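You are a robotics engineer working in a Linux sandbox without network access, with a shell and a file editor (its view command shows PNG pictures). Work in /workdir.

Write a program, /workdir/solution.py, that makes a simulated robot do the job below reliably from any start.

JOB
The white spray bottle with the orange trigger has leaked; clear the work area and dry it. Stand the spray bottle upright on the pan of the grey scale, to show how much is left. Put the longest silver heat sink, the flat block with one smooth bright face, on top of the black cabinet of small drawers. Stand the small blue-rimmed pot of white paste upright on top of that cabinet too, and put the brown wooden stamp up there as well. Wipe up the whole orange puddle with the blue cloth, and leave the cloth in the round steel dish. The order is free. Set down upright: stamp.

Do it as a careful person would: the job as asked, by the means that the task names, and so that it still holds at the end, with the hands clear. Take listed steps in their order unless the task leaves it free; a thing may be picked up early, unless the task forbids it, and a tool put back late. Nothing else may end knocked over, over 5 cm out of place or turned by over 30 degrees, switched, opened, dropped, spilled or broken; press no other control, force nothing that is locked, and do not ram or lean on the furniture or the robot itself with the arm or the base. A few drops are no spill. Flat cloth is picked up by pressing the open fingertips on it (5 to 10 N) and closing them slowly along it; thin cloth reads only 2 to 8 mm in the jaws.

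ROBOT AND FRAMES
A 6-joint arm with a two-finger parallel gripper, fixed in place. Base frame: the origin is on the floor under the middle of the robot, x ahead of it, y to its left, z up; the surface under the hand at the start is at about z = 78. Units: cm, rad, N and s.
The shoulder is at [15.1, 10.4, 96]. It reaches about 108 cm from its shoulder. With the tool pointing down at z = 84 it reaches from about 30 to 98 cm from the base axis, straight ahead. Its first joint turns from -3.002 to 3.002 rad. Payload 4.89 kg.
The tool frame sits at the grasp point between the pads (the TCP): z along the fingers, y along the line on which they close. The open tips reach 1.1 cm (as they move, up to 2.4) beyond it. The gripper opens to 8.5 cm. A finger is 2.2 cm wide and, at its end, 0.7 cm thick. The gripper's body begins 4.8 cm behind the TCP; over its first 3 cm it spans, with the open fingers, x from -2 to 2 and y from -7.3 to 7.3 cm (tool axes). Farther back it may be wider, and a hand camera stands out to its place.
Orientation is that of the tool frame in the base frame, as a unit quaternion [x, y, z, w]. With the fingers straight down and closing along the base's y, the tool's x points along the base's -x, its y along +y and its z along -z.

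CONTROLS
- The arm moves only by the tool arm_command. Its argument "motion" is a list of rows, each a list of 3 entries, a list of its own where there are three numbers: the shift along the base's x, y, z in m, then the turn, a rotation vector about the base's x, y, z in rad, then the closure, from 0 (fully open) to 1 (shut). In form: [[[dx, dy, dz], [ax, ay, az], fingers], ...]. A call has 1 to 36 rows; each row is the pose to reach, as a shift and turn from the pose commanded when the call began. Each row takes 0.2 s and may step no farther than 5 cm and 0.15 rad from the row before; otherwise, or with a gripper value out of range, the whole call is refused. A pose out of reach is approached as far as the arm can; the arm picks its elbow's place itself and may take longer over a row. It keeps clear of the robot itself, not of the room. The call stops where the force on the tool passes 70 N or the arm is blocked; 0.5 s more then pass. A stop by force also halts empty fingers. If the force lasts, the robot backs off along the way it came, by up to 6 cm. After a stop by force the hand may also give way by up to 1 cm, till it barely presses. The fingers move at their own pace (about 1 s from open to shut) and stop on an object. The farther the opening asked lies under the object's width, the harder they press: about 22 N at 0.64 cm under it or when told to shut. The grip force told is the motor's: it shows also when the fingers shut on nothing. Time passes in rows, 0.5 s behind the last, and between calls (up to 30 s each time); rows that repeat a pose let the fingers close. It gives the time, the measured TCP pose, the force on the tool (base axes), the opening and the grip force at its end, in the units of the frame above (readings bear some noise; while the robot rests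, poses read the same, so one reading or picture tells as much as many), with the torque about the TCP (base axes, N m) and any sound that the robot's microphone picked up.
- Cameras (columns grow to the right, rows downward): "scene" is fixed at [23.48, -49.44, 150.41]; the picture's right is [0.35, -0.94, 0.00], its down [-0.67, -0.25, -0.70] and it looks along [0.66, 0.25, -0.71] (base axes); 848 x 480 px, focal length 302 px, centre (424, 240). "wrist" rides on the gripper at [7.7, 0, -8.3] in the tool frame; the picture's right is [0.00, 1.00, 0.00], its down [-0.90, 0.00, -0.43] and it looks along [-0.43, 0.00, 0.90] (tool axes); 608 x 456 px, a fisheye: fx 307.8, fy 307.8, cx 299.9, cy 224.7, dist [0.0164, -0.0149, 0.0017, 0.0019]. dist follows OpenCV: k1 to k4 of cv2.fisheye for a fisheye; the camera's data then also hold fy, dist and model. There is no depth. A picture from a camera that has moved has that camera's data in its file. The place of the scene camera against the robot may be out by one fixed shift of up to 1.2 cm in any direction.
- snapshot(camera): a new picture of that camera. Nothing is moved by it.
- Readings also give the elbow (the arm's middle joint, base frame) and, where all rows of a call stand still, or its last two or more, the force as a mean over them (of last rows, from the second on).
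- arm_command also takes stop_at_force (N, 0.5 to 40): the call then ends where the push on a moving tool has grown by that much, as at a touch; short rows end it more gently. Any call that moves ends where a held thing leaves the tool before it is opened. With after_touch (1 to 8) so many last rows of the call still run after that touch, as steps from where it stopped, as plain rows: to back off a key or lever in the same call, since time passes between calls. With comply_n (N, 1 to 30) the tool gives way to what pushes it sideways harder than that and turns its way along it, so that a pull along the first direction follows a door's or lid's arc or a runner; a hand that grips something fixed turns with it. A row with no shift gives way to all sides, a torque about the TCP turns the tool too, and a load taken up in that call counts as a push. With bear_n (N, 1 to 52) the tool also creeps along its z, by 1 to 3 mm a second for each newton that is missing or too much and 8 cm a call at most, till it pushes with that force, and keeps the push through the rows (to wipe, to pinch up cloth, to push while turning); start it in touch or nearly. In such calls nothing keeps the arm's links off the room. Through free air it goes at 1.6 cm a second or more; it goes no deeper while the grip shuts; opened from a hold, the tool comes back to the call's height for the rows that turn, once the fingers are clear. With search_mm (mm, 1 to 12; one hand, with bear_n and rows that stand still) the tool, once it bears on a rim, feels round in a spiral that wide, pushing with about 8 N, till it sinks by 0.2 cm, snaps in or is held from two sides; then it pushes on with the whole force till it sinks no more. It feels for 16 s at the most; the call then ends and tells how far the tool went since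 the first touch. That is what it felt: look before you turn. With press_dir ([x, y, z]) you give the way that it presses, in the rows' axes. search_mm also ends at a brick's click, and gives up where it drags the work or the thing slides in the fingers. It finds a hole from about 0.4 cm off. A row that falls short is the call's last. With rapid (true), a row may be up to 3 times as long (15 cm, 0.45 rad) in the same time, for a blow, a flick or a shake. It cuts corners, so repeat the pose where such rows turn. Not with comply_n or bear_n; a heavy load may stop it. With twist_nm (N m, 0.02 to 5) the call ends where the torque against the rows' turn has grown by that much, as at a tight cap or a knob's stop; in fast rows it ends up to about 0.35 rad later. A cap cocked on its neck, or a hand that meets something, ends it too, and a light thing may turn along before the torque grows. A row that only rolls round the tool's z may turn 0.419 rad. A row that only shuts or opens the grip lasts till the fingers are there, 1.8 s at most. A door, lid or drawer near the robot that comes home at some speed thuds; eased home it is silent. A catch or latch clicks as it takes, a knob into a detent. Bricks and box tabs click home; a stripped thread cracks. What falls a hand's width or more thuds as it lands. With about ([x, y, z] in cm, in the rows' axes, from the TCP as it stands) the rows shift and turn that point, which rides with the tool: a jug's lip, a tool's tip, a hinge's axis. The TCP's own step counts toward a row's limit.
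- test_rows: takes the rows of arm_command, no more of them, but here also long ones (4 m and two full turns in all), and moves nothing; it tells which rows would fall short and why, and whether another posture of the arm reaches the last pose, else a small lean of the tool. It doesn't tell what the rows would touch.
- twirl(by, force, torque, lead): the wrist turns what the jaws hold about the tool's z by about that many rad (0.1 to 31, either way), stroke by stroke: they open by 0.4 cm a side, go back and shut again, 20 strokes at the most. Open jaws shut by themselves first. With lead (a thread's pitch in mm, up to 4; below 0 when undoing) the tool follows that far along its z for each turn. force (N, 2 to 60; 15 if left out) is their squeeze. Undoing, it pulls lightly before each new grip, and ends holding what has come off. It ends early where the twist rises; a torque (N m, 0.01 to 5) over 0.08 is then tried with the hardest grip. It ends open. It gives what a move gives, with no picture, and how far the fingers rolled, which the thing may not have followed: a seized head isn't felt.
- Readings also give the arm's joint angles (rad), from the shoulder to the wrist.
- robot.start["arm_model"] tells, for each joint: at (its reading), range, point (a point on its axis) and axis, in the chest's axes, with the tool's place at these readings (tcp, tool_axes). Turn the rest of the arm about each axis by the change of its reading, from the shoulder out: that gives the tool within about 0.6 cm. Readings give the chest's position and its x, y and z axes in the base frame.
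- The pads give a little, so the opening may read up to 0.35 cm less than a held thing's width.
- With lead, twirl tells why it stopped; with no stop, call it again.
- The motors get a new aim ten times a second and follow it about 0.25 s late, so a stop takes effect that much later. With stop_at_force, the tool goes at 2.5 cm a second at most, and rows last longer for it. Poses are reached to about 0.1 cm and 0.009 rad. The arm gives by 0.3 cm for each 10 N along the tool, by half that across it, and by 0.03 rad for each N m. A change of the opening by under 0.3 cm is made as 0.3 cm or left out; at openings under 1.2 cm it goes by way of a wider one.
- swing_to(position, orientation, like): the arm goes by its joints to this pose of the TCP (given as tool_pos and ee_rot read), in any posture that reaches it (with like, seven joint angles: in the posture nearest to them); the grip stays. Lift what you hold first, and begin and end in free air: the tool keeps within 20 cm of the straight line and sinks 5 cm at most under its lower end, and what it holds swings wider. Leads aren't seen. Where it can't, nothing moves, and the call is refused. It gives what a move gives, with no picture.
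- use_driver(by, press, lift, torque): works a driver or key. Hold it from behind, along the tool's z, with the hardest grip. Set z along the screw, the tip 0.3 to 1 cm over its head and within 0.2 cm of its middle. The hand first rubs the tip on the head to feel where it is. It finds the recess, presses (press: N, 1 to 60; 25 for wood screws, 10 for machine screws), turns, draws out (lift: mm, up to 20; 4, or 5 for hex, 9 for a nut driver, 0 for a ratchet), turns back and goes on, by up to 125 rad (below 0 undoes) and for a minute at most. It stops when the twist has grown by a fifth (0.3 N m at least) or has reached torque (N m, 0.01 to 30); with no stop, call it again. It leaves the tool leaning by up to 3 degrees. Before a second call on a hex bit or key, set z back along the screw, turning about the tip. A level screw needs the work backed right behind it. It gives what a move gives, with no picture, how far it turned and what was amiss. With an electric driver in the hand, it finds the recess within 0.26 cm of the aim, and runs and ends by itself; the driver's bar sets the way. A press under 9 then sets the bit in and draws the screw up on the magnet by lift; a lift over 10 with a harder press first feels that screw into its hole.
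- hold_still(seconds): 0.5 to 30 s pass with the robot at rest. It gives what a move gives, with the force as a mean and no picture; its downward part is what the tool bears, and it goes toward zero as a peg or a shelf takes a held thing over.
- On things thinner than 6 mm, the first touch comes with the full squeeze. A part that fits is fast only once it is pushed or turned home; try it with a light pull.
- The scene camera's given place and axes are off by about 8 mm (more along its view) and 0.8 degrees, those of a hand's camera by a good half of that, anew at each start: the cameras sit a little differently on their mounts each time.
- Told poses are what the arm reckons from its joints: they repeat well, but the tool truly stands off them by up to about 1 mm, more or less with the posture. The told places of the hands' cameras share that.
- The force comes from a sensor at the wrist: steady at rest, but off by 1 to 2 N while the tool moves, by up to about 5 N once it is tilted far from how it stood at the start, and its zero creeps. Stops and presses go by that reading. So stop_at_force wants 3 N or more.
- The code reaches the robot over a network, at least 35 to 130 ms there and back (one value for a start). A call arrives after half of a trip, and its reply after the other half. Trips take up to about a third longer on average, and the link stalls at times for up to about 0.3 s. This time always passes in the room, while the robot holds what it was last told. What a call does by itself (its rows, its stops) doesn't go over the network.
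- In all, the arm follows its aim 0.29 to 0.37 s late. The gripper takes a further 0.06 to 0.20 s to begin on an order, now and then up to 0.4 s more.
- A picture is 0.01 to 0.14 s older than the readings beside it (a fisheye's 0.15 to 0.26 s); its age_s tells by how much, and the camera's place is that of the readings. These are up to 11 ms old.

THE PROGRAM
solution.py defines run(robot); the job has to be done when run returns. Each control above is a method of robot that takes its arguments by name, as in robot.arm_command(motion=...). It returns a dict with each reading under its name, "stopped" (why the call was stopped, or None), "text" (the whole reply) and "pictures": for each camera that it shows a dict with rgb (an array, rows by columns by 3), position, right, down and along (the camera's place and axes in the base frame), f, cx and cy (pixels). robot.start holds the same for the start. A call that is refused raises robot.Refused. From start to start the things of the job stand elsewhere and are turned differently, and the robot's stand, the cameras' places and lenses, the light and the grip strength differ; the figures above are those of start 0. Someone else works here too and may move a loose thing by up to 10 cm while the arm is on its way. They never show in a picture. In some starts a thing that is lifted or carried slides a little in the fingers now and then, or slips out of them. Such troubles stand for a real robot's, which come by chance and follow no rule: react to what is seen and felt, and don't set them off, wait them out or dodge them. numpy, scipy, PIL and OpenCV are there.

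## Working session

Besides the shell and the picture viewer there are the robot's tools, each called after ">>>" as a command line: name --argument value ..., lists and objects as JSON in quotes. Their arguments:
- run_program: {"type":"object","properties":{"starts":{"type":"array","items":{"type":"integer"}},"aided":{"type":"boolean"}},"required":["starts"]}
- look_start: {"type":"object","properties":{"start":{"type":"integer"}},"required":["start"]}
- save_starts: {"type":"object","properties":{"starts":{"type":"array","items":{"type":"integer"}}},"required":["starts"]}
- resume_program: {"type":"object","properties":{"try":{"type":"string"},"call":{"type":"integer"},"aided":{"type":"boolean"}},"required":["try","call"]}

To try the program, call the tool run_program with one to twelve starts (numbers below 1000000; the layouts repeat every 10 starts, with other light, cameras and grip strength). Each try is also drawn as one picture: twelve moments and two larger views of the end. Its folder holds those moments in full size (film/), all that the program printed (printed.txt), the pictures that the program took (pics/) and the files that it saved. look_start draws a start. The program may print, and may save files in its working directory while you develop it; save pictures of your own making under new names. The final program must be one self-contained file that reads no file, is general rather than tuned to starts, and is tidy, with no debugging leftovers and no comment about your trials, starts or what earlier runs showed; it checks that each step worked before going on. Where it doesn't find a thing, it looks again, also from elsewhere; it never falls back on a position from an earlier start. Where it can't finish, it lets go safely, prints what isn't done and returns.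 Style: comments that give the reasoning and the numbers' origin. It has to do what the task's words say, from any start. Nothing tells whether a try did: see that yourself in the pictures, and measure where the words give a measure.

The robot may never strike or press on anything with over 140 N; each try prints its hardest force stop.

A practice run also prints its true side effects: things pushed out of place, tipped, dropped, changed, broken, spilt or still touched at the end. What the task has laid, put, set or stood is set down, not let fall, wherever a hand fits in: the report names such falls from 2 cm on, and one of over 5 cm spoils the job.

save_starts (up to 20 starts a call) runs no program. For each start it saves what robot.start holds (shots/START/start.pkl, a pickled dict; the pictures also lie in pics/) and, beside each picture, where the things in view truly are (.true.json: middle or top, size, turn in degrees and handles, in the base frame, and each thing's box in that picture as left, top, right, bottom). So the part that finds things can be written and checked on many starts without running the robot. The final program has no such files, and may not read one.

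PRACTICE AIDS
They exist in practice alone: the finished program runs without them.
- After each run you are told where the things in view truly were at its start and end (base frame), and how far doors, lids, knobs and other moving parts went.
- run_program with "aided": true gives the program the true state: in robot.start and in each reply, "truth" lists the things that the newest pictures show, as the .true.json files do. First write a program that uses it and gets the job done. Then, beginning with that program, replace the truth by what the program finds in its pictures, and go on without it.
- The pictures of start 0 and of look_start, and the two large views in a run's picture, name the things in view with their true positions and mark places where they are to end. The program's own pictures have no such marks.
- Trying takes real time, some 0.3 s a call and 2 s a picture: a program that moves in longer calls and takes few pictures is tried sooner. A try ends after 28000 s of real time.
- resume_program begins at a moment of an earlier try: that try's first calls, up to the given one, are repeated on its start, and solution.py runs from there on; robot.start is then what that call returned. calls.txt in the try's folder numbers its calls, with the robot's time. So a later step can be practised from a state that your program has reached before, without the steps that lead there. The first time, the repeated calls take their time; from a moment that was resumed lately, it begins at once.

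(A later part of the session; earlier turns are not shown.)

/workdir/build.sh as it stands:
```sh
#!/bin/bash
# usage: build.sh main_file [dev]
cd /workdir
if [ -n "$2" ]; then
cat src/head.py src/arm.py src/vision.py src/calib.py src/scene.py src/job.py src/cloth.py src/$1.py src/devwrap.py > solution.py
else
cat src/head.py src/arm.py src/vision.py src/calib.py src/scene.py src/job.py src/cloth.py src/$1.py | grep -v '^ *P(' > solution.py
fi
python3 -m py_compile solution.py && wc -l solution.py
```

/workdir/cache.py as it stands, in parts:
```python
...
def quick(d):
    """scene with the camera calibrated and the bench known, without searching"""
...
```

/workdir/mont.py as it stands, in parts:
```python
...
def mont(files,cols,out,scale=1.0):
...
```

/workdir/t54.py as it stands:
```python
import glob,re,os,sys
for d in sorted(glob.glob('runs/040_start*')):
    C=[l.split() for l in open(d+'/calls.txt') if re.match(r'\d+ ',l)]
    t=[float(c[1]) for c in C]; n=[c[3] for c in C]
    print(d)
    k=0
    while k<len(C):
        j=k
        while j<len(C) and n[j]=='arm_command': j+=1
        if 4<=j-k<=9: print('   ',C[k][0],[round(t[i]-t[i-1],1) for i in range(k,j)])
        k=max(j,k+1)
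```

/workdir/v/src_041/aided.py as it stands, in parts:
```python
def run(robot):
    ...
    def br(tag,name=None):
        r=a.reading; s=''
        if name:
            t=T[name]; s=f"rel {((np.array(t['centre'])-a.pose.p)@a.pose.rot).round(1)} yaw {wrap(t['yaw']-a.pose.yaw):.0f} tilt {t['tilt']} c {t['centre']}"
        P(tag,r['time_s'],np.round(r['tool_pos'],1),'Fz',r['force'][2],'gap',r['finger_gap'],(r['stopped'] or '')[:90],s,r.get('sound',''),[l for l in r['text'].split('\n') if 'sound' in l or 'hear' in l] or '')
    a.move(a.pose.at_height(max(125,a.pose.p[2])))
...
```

View /workdir/v/b.png

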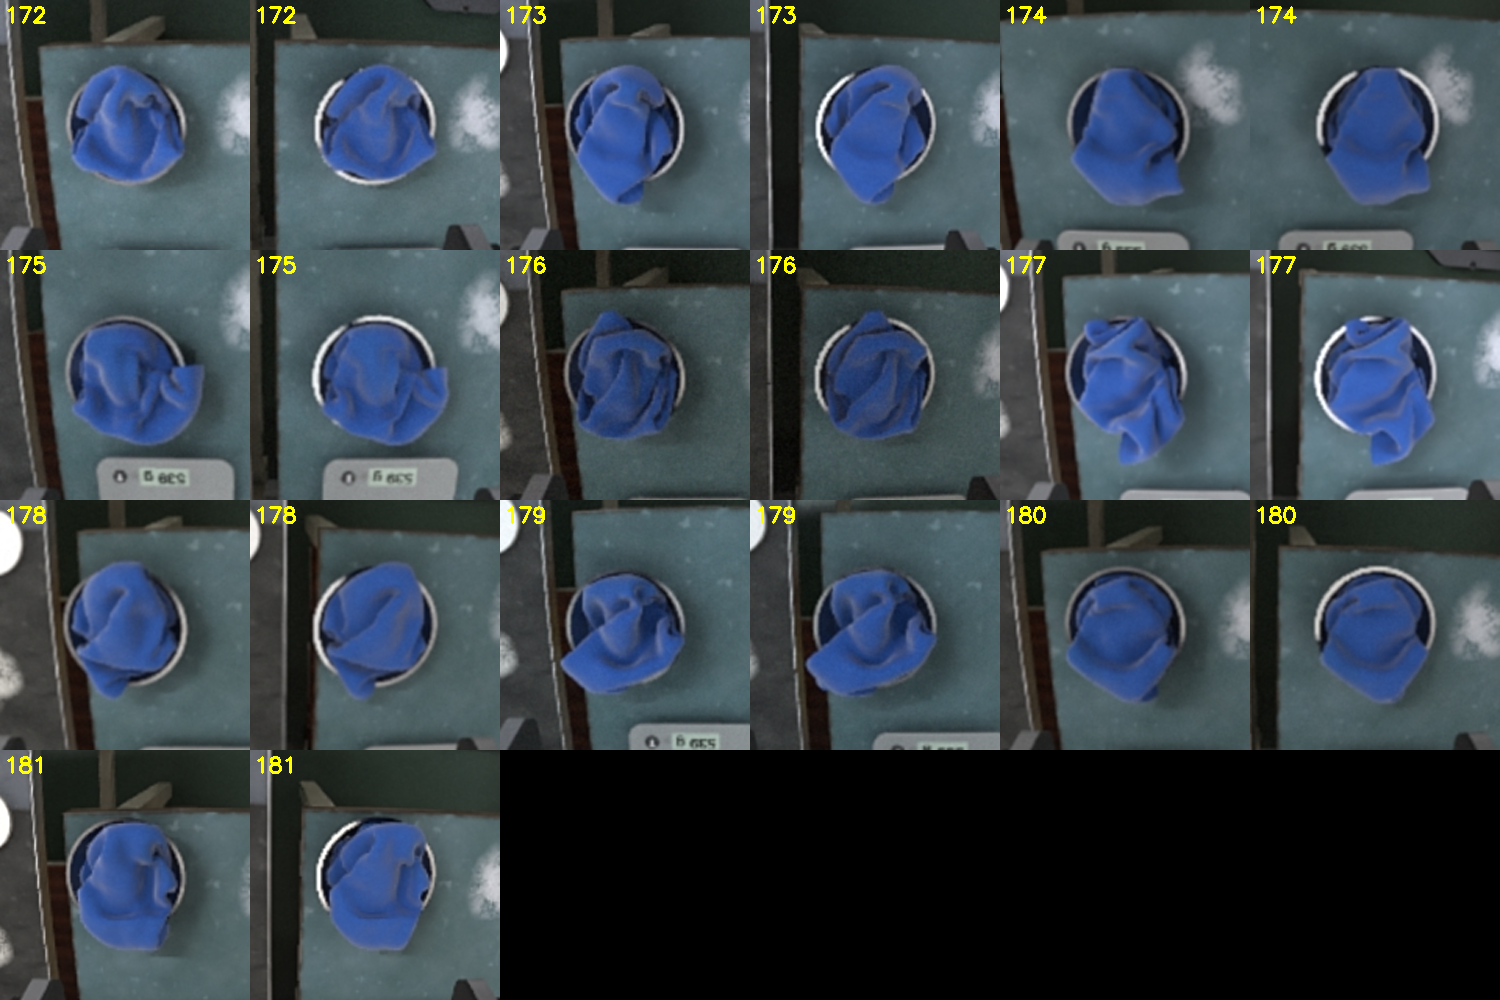

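View /workdir/v/a.png

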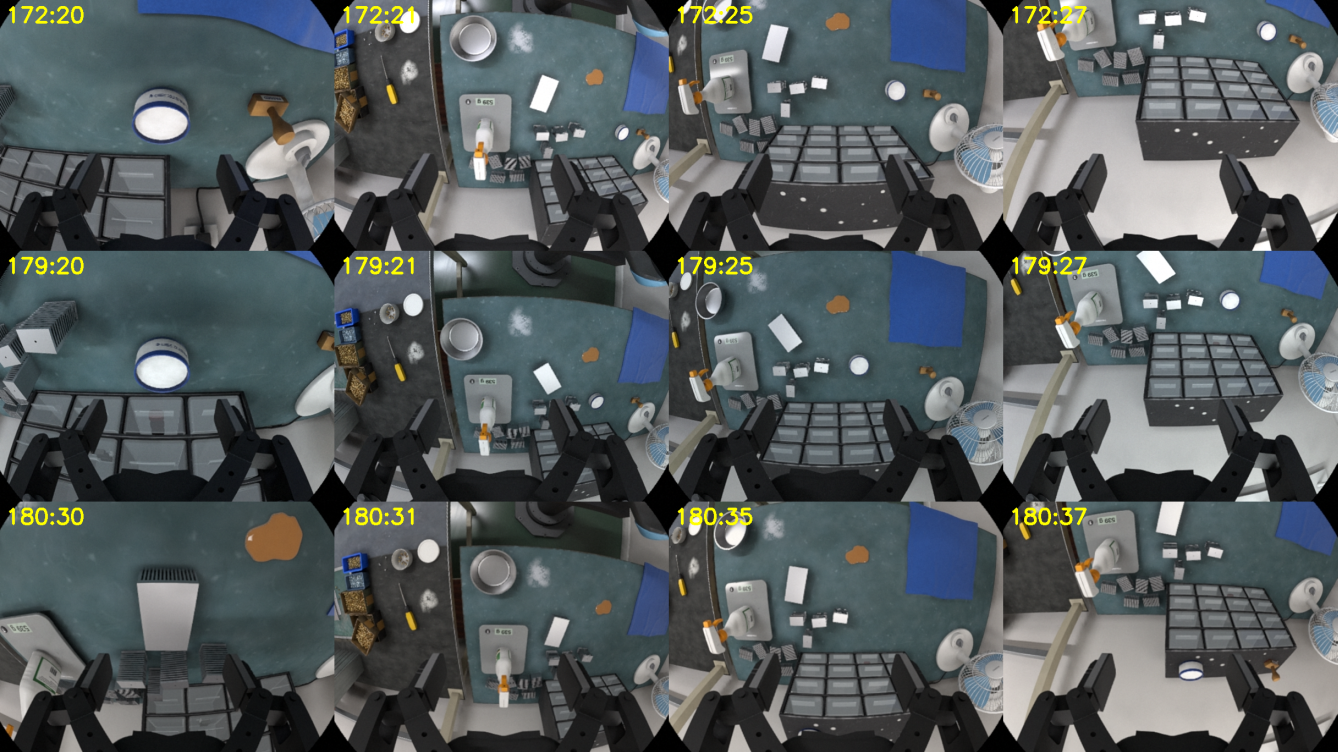

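```bash
cd /workdir && cat > t59.py <<'E'
from cache import *
sc,V=quick('043_start178'); ims=[]
for j in (20,21,26,30,31,32,33,34,35):
    print(j,V[j].reading['tool_pos'].round(1))
    im=V[j].rgb[...,::-1].copy(); cv2.putText(im,f'178:{j}',(10,40),0,1.3,(0,255,255),3); ims.append(im)
mont(ims,3,'v/a.png',0.7)
E
python3 t59.py; sed -i "s/runs\/040_start\*/runs\/'+sys.argv[1]+'/" t54.py; python3 t54.py 043_start178
```

```text
20 [70.9  4.8 88.9]
21 [ 84.6  -5.8 121. ]
26 [ 85.   20.3 121.7]
30 [ 52.4 -16.9  89. ]
31 [ 85.    7.2 119.2]
32 [ 78.4   8.3 123. ]
33 [ 78.5   8.2 119. ]
34 [ 85.    7.2 119. ]
35 [ 38.1  17.1 123. ]
runs/043_start178
    47 [1.4, 4.6, 1.6, 1.9, 3.6]
    54 [1.0, 2.5, 5.5, 1.7, 1.8]
    74 [4.6, 2.3, 1.9, 3.6, 2.6, 2.1, 1.3, 1.8]
    97 [1.6, 4.5, 1.8, 2.0, 4.6, 2.5, 6.1, 1.9, 1.8]
    121 [4.6, 2.2, 2.0, 6.0, 2.6, 5.3, 1.5, 1.8]
    138 [4.6, 2.2, 2.0, 2.0, 2.6, 5.6, 1.4, 1.7]
    160 [3.8, 3.1, 3.6, 5.9, 2.8, 2.8, 4.9, 2.0, 3.5]
    209 [2.6, 3.5, 5.4, 2.0, 3.3, 5.7, 2.0, 1.5, 3.6]
```

View /workdir/v/a.png

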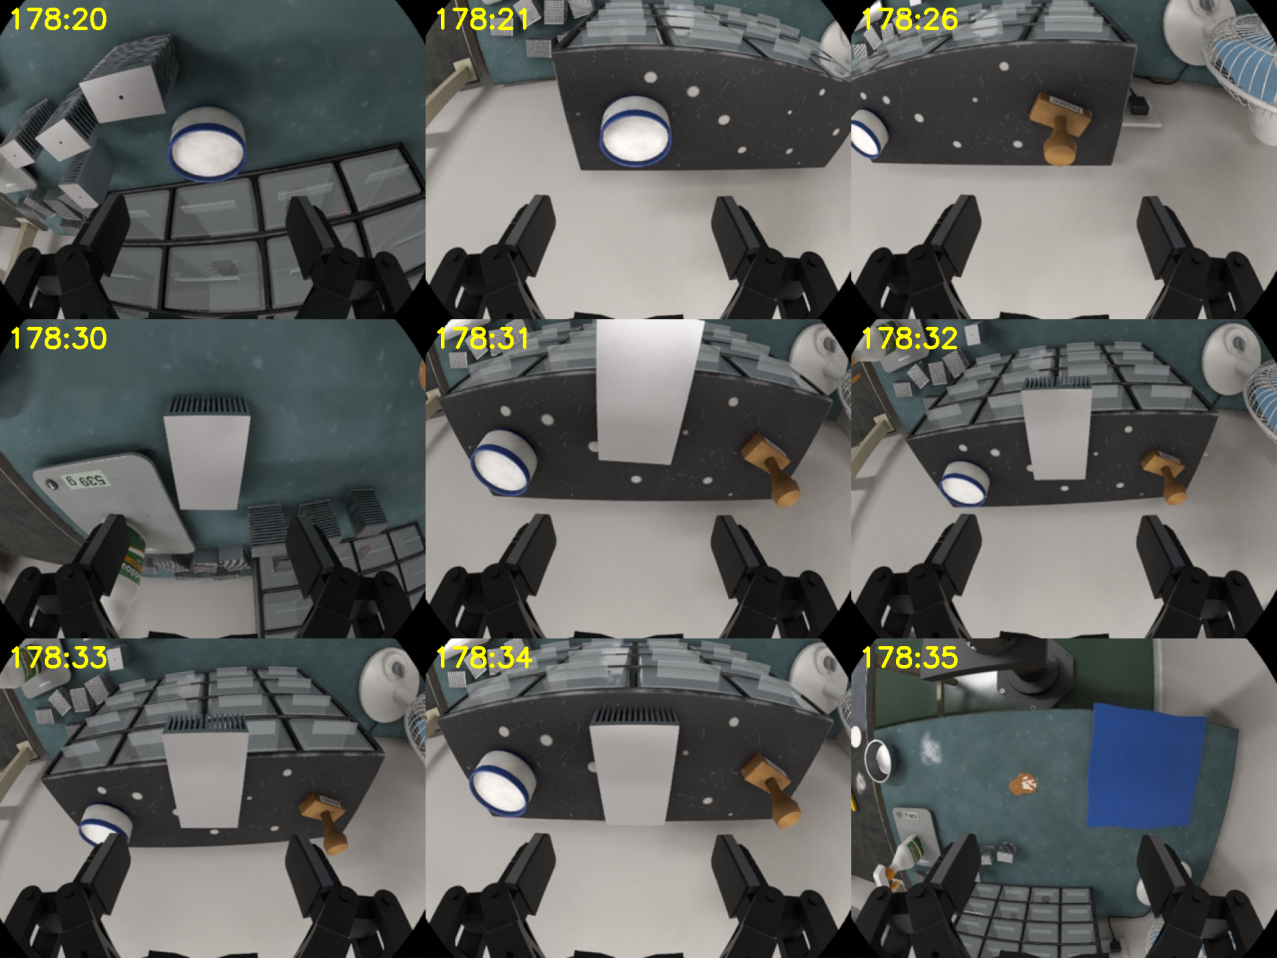

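```bash
cd /workdir && grep -H "set_down<deliver.*STOP" runs/0{17,18,19,2?,3?}_start*/log.txt | sed -E 's/.*stopped in row ([0-9]+).*/\1/' | sort -n | uniq -c | tr '\n' ';'; echo; grep -H -B2 -A1 -E "set_down<deliver.*STOP stopped in row ([0-9]|1[0-2]):" runs/0{17,18,19,2?,3?}_start*/log.txt | cut -c6-210 | head -60; cat src/devwrap.py | head -60
```

```text
      1 4;      1 15;      1 16;      1 18;      2 19;      3 20;      4 21;      6 22;      4 23;     35 24;    116 25;     64 26;      3 27;
027_start140/log.txt-#54 93s deliver [71.1, -31.0, 107.9] Fz -4.6 gap 2.41   
027_start140/log.txt-#55 96s set_down<deliver [71.1, -30.9, 103.6] Fz -4.3 gap 2.41   
027_start140/log.txt:#56 97s set_down<deliver [71.1, -30.9, 103.5] Fz -4.0 gap 2.41 STOP stopped in row 4: the force on the tool changed by as much as was asked; the commanded pose now lies on the ro  
027_start140/log.txt-#57 99s set_gap<set_down<deliver [71.1, -30.9, 103.5] Fz 1.0 gap 8.52   


# ---- development logging (not part of the final program)
import pickle, traceback, sys
_run = run
def run(robot):
    out = open('log.txt', 'w'); L = []; TRU = {}
    def P(*x): print(*x, file=out, flush=True)
    globals()['P'] = P
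    def who():
        f = sys._getframe(2); n = []
        while f:
            if f.f_code.co_name not in ('command', 'move', 'run', '<listcomp>', '<genexpr>', 'look') and f.f_globals is globals(): n.append(f.f_code.co_name)
            f = f.f_back
        return '<'.join(n[:3])
    class R:
        start = robot.start; Refused = robot.Refused; last = robot.start; n = 0
        def __getattr__(self, k):
            def call(**kw):
                r = getattr(robot, k)(**kw); self.n += 1
                if k == 'snapshot':
                    w = dict(r['pictures']['wrist']); cv2.imwrite(f'w{len(L):03}.png', w.pop('rgb'))
                    L.append(dict(pictures={'wrist': w}, truth=r.get('truth', []), reading={a: self.last[a] for a in ('tool_pos', 'ee_rot', 'finger_gap')}, tag=who(), call=self.n))
                    P(f'#{self.n} view {len(L)-1}', who())
                    if len(L) % 20 == 0: pickle.dump(dict(start=dict(robot.start), views=L), open('log.pkl', 'wb'))
                    for t in r.get('truth', []):
                        if 'centre' in t and t['name'] in TRU and 'small heat' not in t['name'] and 'trigger' not in t['name'] and 'drawer' not in t['name'] and 'resistor' not in t['name'] and np.linalg.norm(np.subtract(t['centre'], TRU[t['name']])) > 0.3: P('  TRUE', t['name'], TRU[t['name']], '->', t['centre'], 'yaw', t.get('yaw'), 'tilt', t.get('tilt'), t.get('top_z', ''))
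                        if 'cloth' in t['name'] and 'steel dish' in TRU and np.hypot(*np.subtract(t['centre'], TRU['steel dish'])[:2]) < 12: P('  CLOTH', np.subtract(t['centre'], TRU['steel dish']).round(1), 'top', t['top_z'], [(round(float(np.hypot(*np.subtract(c, TRU['steel dish'])[:2])), 1), c[2]) for c in t['own_corners']])
                        if 'centre' in t: TRU[t['name']] = t['centre']
                elif k == 'test_rows': P(f'#{self.n} test', r['text'][:160])
                elif 'tool_pos' in r:
                    self.last = r
                    extra = [l for l in r['text'].split('\n') if 'sound' in l or 'hear' in l or 'microph' in l]
                    if k != 'hold_still' or extra: P(f"#{self.n} {r['time_s']:.0f}s", who(), np.round(r['tool_pos'], 1).tolist(), 'Fz', r['force'][2], 'gap', r['finger_gap'], ('STOP ' + r['stopped'][:110]) if r['stopped'] else '', extra or '', [l for l in r['text'].split('\n') if 'out of reach' in l] or '')
                return r
            return call
    note = Scene.note; NM = {v: k for k, v in globals().items() if isinstance(v, Shape)}
    def _note(self, t):
        r = note(self, t); P('  note', NM[t.shape], t.p.round(1).tolist(), round(t.yaw), round(t.score, 2)); return r
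    Scene.note = _note
    try: _run(R())
    except Exception: traceback.print_exc(file=out); traceback.print_exc(); out.flush()
    pickle.dump(dict(start={k: v for k, v in robot.start.items()}, views=L), open('log.pkl', 'wb'))
```

```bash
cd /workdir && grep -h "set_down<deliver.*gap 2\.[2-6].*STOP" runs/0{2?,3?}_start*/log.txt | awk '$6+0<106' | sed -E 's/.*, ([0-9.]+)\] Fz ([-0-9.]+).*row ([0-9]+).*/\3:\2/' | tr '\n' ' '; echo; python3 t54.py '043_start1[78][12]' | grep -A2 runs; cat > src/exp11.py <<'E'
def run(robot):
    s = robot.start
    print(s['tool_pos'], s['force'], s['finger_gap'], s['stopped'])
    r = robot.hold_still(seconds=0.5); print(r['force'])
    r = robot.snapshot(camera='wrist')
    for t in r['truth']:
        if t['name'] in ('bench cleaner bottle', 'thermal paste pot'): print(t['name'], t['centre'], t.get('tilt'), t.get('top_z'))
E
cp src/exp11.py solution.py
```

```text
25:-5.1 25:-4.7 25:-4.6 19:-5.5 25:-5.1 25:-5.2 25:-4.7 25:-5.2 24:-5.0 25:-4.3 26:-4.2 25:-4.5 25:-5.6 24:-4.5 25:-5.6 24:-4.8 25:-5.2 24:-4.7 25:-4.4 26:-5.1 22:-4.2 25:-5.3 25:-4.8 20:-4.9 25:-4.6 25:-5.2 25:-4.9 24:-4.2 24:-3.7 25:-4.8 25:-4.4 24:-5.1 24:-5.1 24:-4.9 26:-4.2 4:-4.0 16:-4.5 25:-5.2 24:-4.7 24:-5.2 25:-5.1 25:-3.5 25:-5.3 25:-5.1 25:-5.4 26:-4.0 
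runs/043_start172
    47 [1.3, 4.2, 1.5, 1.8, 3.4]
    54 [0.9, 2.5, 3.4, 1.9, 1.7]
--
runs/043_start181
    47 [1.6, 4.4, 1.7, 2.0, 3.6]
    54 [1.0, 2.5, 1.8, 2.2, 1.7]
```

>>> resume_program --try "043_start181" --call 56 --aided true

```text
start 181: the program ran to its end; ended at 96 s after 2 calls; force stops 0; side effects: spray is still touched; picture: runs/045_start181/film.png
truly, at the start (base frame, cm): bench cleaner bottle middle [41.5, -11.3, 89.2], turned -65.0 degrees; parts scale pan top [71.8, -36.0, 79.8], turned -90.0 degrees; long heat sink middle [53.5, -12.8, 79.4], turned 131.0 degrees; small parts cabinet top top [94.0, 2.0, 108.0], turned -90.0 degrees; thermal paste pot middle [82.4, 18.0, 79.7], turned -169.0 degrees; rubber stamp middle [73.5, 34.5, 81.3], turned -90.0 degrees; microfibre cloth middle [48.1, 34.9, 78.3], its own corners [[31.6, 51.8, 78.3], [31.3, 19.5, 78.4], [63.6, 18.7, 78.3], [63.8, 50.9, 78.5]], 100% lying open; steel dish middle [39.6, -42.0, 80.5], turned 101.0 degrees; bench cleaner bottle trigger middle [40.2, -8.6, 96.0], turned to -0.0 degrees (shut 0.0, open 20.0)
truly, at the end (base frame, cm): bench cleaner bottle middle [70.2, -36.1, 91.1], turned 0.0 degrees; parts scale pan top [71.8, -36.0, 79.8], turned -90.0 degrees; long heat sink middle [53.5, -12.8, 79.4], turned 131.0 degrees; small parts cabinet top top [94.0, 2.0, 108.0], turned -90.0 degrees; thermal paste pot middle [82.4, 18.0, 79.7], turned -169.0 degrees; rubber stamp middle [73.5, 34.5, 81.3], turned -90.0 degrees; microfibre cloth middle [48.1, 34.9, 78.3], its own corners [[31.6, 51.8, 78.3], [31.3, 19.5, 78.4], [63.6, 18.7, 78.3], [63.8, 50.9, 78.5]], 100% lying open; steel dish middle [39.6, -42.0, 80.5], turned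 101.0 degrees; bench cleaner bottle trigger middle [67.2, -36.1, 97.9], turned to -0.0 degrees (shut 0.0, open 20.0); parts scale middle [70.0, -36.0, 78.9], turned -90.0 degrees; parts scale tare button middle [61.4, -41.5, 79.9], slid to -0.0 (shut 0.0, open 0.2); small heat sink middle [85.0, -33.0, 79.4], turned -70.0 degrees; small heat sink middle [87.0, -40.0, 79.4], turned -15.0 degrees; small heat sink middle [72.0, -17.0, 80.9], turned -90.0 degrees; small heat sink middle [86.0, -27.0, 79.4], turned -99.0 degrees; small heat sink middle [85.0, -21.5, 79.4], turned -78.0 degrees
truly, parts that move: bench cleaner bottle trigger turns from 0 (shut) to 20 (open) degrees: -0 at the start, -0 to -0 on the way, -0 at the end; desk fan vanes turns from 0 (shut) to 180 (open) degrees: 0 at the start, 0 to 0 on the way, 0 at the end; top left small parts cabinet drawer slides from 0 (shut) to 125 (open) mm: 0 at the start, 0 to 0 on the way, 0 at the end; top second small parts cabinet drawer slides from 0 (shut) to 125 (open) mm: 0 at the start, 0 to 0 on the way, 0 at the end; second left small parts cabinet drawer slides from 0 (shut) to 125 (open) mm: 0 at the start, 0 to 0 on the way, 0 at the end; top third small parts cabinet drawer slides from 0 (shut) to 125 (open) mm: 0 at the start, 0 to 0 on the way, 0 at the end; top right small parts cabinet drawer slides from 0 (shut) to 125 (open) mm: 0 at the start, 0 to 0 on the way, 0 at the end; second third small parts cabinet drawer slides from 0 (shut) to 125 (open) mm: 0 at the start, 0 to 0 on the way, 0 at the end
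[70.9, -36.14, 103.33] [-0.1, 0.4, -4.9] 2.42 stopped in row 6: the force on the tool changed by as much as was asked; the commanded pose now lies on the row's line, as far along as the tool got
[-0.2, 0.4, -5.1]
bench cleaner bottle [70.2, -36.1, 91.1] 0 None
thermal paste pot [82.4, 18.0, 79.7] 0 None
```

>>> resume_program --try "043_start178" --call 79 --aided true

```text
start 178: the program ran to its end; ended at 137 s after 2 calls; force stops 0; side effects: paste is still touched; picture: runs/046_start178/film.png
truly, at the start (base frame, cm): bench cleaner bottle middle [33.8, -23.0, 89.2], turned 120.0 degrees; parts scale pan top [66.8, -31.0, 79.8], turned -90.0 degrees; long heat sink middle [56.1, -17.6, 79.4], turned -8.0 degrees; small parts cabinet top top [89.0, 7.0, 108.0], turned -90.0 degrees; thermal paste pot middle [74.4, 3.7, 79.7], turned 13.0 degrees; rubber stamp middle [68.5, 39.5, 81.3], turned -90.0 degrees; microfibre cloth middle [43.1, 39.9, 78.3], its own corners [[26.6, 56.9, 78.3], [26.3, 24.5, 78.4], [58.6, 23.7, 78.3], [58.8, 56.0, 78.5]], 100% lying open; steel dish middle [37.9, -39.2, 80.5], turned -163.0 degrees
truly, at the end (base frame, cm): bench cleaner bottle middle [67.8, -31.0, 91.0], turned -180.0 degrees; parts scale pan top [66.8, -31.0, 79.8], turned -90.0 degrees; long heat sink middle [56.1, -17.6, 79.4], turned -8.0 degrees; small parts cabinet top top [89.0, 7.0, 108.0], turned -90.0 degrees; thermal paste pot middle [88.7, -5.8, 109.7], turned 29.0 degrees; rubber stamp middle [68.5, 39.5, 81.3], turned -90.0 degrees; microfibre cloth middle [43.1, 39.9, 78.3], its own corners [[26.6, 56.9, 78.3], [26.3, 24.5, 78.4], [58.6, 23.7, 78.3], [58.8, 56.0, 78.5]], 100% lying open; steel dish middle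 [37.9, -39.2, 80.5], turned -163.0 degrees; top right small parts cabinet drawer middle [88.5, -7.6, 102.8], slid to 0.0 (shut 0.0, open 12.5); top third small parts cabinet drawer middle [88.5, 2.1, 102.8], slid to 0.0 (shut 0.0, open 12.5); second right small parts cabinet drawer middle [88.5, -7.6, 95.5], slid to 0.0 (shut 0.0, open 12.5); second third small parts cabinet drawer middle [88.5, 2.1, 95.5], slid to 0.0 (shut 0.0, open 12.5); top second small parts cabinet drawer middle [88.5, 11.8, 102.8], slid to 0.0 (shut 0.0, open 12.5); third right small parts cabinet drawer middle [88.5, -7.6, 88.2], slid to 0.0 (shut 0.0, open 12.5); second second small parts cabinet drawer middle [88.5, 11.8, 95.5], slid to 0.0 (shut 0.0, open 12.5); third third small parts cabinet drawer middle [88.5, 2.1, 88.2], slid to 0.0 (shut 0.0, open 12.5)
truly, parts that move: top left small parts cabinet drawer slides from 0 (shut) to 125 (open) mm: 0 at the start, 0 to 0 on the way, 0 at the end; desk fan vanes turns from 0 (shut) to 180 (open) degrees: 0 at the start, 0 to 0 on the way, 0 at the end; top second small parts cabinet drawer slides from 0 (shut) to 125 (open) mm: 0 at the start, 0 to 0 on the way, 0 at the end; second left small parts cabinet drawer slides from 0 (shut) to 125 (open) mm: 0 at the start, 0 to 0 on the way, 0 at the end; second second small parts cabinet drawer slides from 0 (shut) to 125 (open) mm: 0 at the start, 0 to 0 on the way, 0 at the end; top third small parts cabinet drawer slides from 0 (shut) to 125 (open) mm: 0 at the start, 0 to 0 on the way, 0 at the end; third left small parts cabinet drawer slides from 0 (shut) to 125 (open) mm: 0 at the start, 0 to 0 on the way, 0 at the end; top right small parts cabinet drawer slides from 0 (shut) to 125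 (open) mm: 0 at the start, 0 to 0 on the way, 0 at the end
[88.02, -5.72, 112.74] [0.1, 0.6, 0.4] 6.29 stopped in row 8: the force on the tool changed by as much as was asked; the commanded pose now lies on the row's line, as far along as the tool got
[0.1, 0.0, -0.1]
bench cleaner bottle [67.8, -31.0, 91.0] 0 None
thermal paste pot [88.7, -5.8, 109.7] 1 None
```

```bash
cd /workdir && ./build.sh main && cmp solution.py v/solution_041.py && echo restored
```

```text
1600 solution.py
restored
```

```bash
cd /workdir && cmp solution.py runs/043_start181/solution.py && echo same-as-run; grep -nE "^(import|from) " solution.py; grep -nE "open\(|pickle|imread|imwrite|truth|\bP\(|TODO|debug" solution.py; grep -n "print(" solution.py; grep -niE "#.*\b(trial|earlier run|start [0-9]+|practice)\b" solution.py; awk 'length>120' solution.py | wc -l; python3 -c "import solution; print(solution.run)"
```

```text
same-as-run
9:import contextlib
10:import copy
11:import itertools
12:import math
13:from dataclasses import dataclass, replace
14:from typing import NamedTuple
16:import cv2
17:import numpy as np
18:from scipy import ndimage
19:from scipy.optimize import least_squares
20:from scipy.spatial.distance import cdist
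21:from scipy.spatial.transform import Rotation
1580:        print(f"Nothing is done: {error}")
1600:    print("\n".join(undone.values()) or "The job is done.")
0
<function run at 0x7f481f7e6b60>
```

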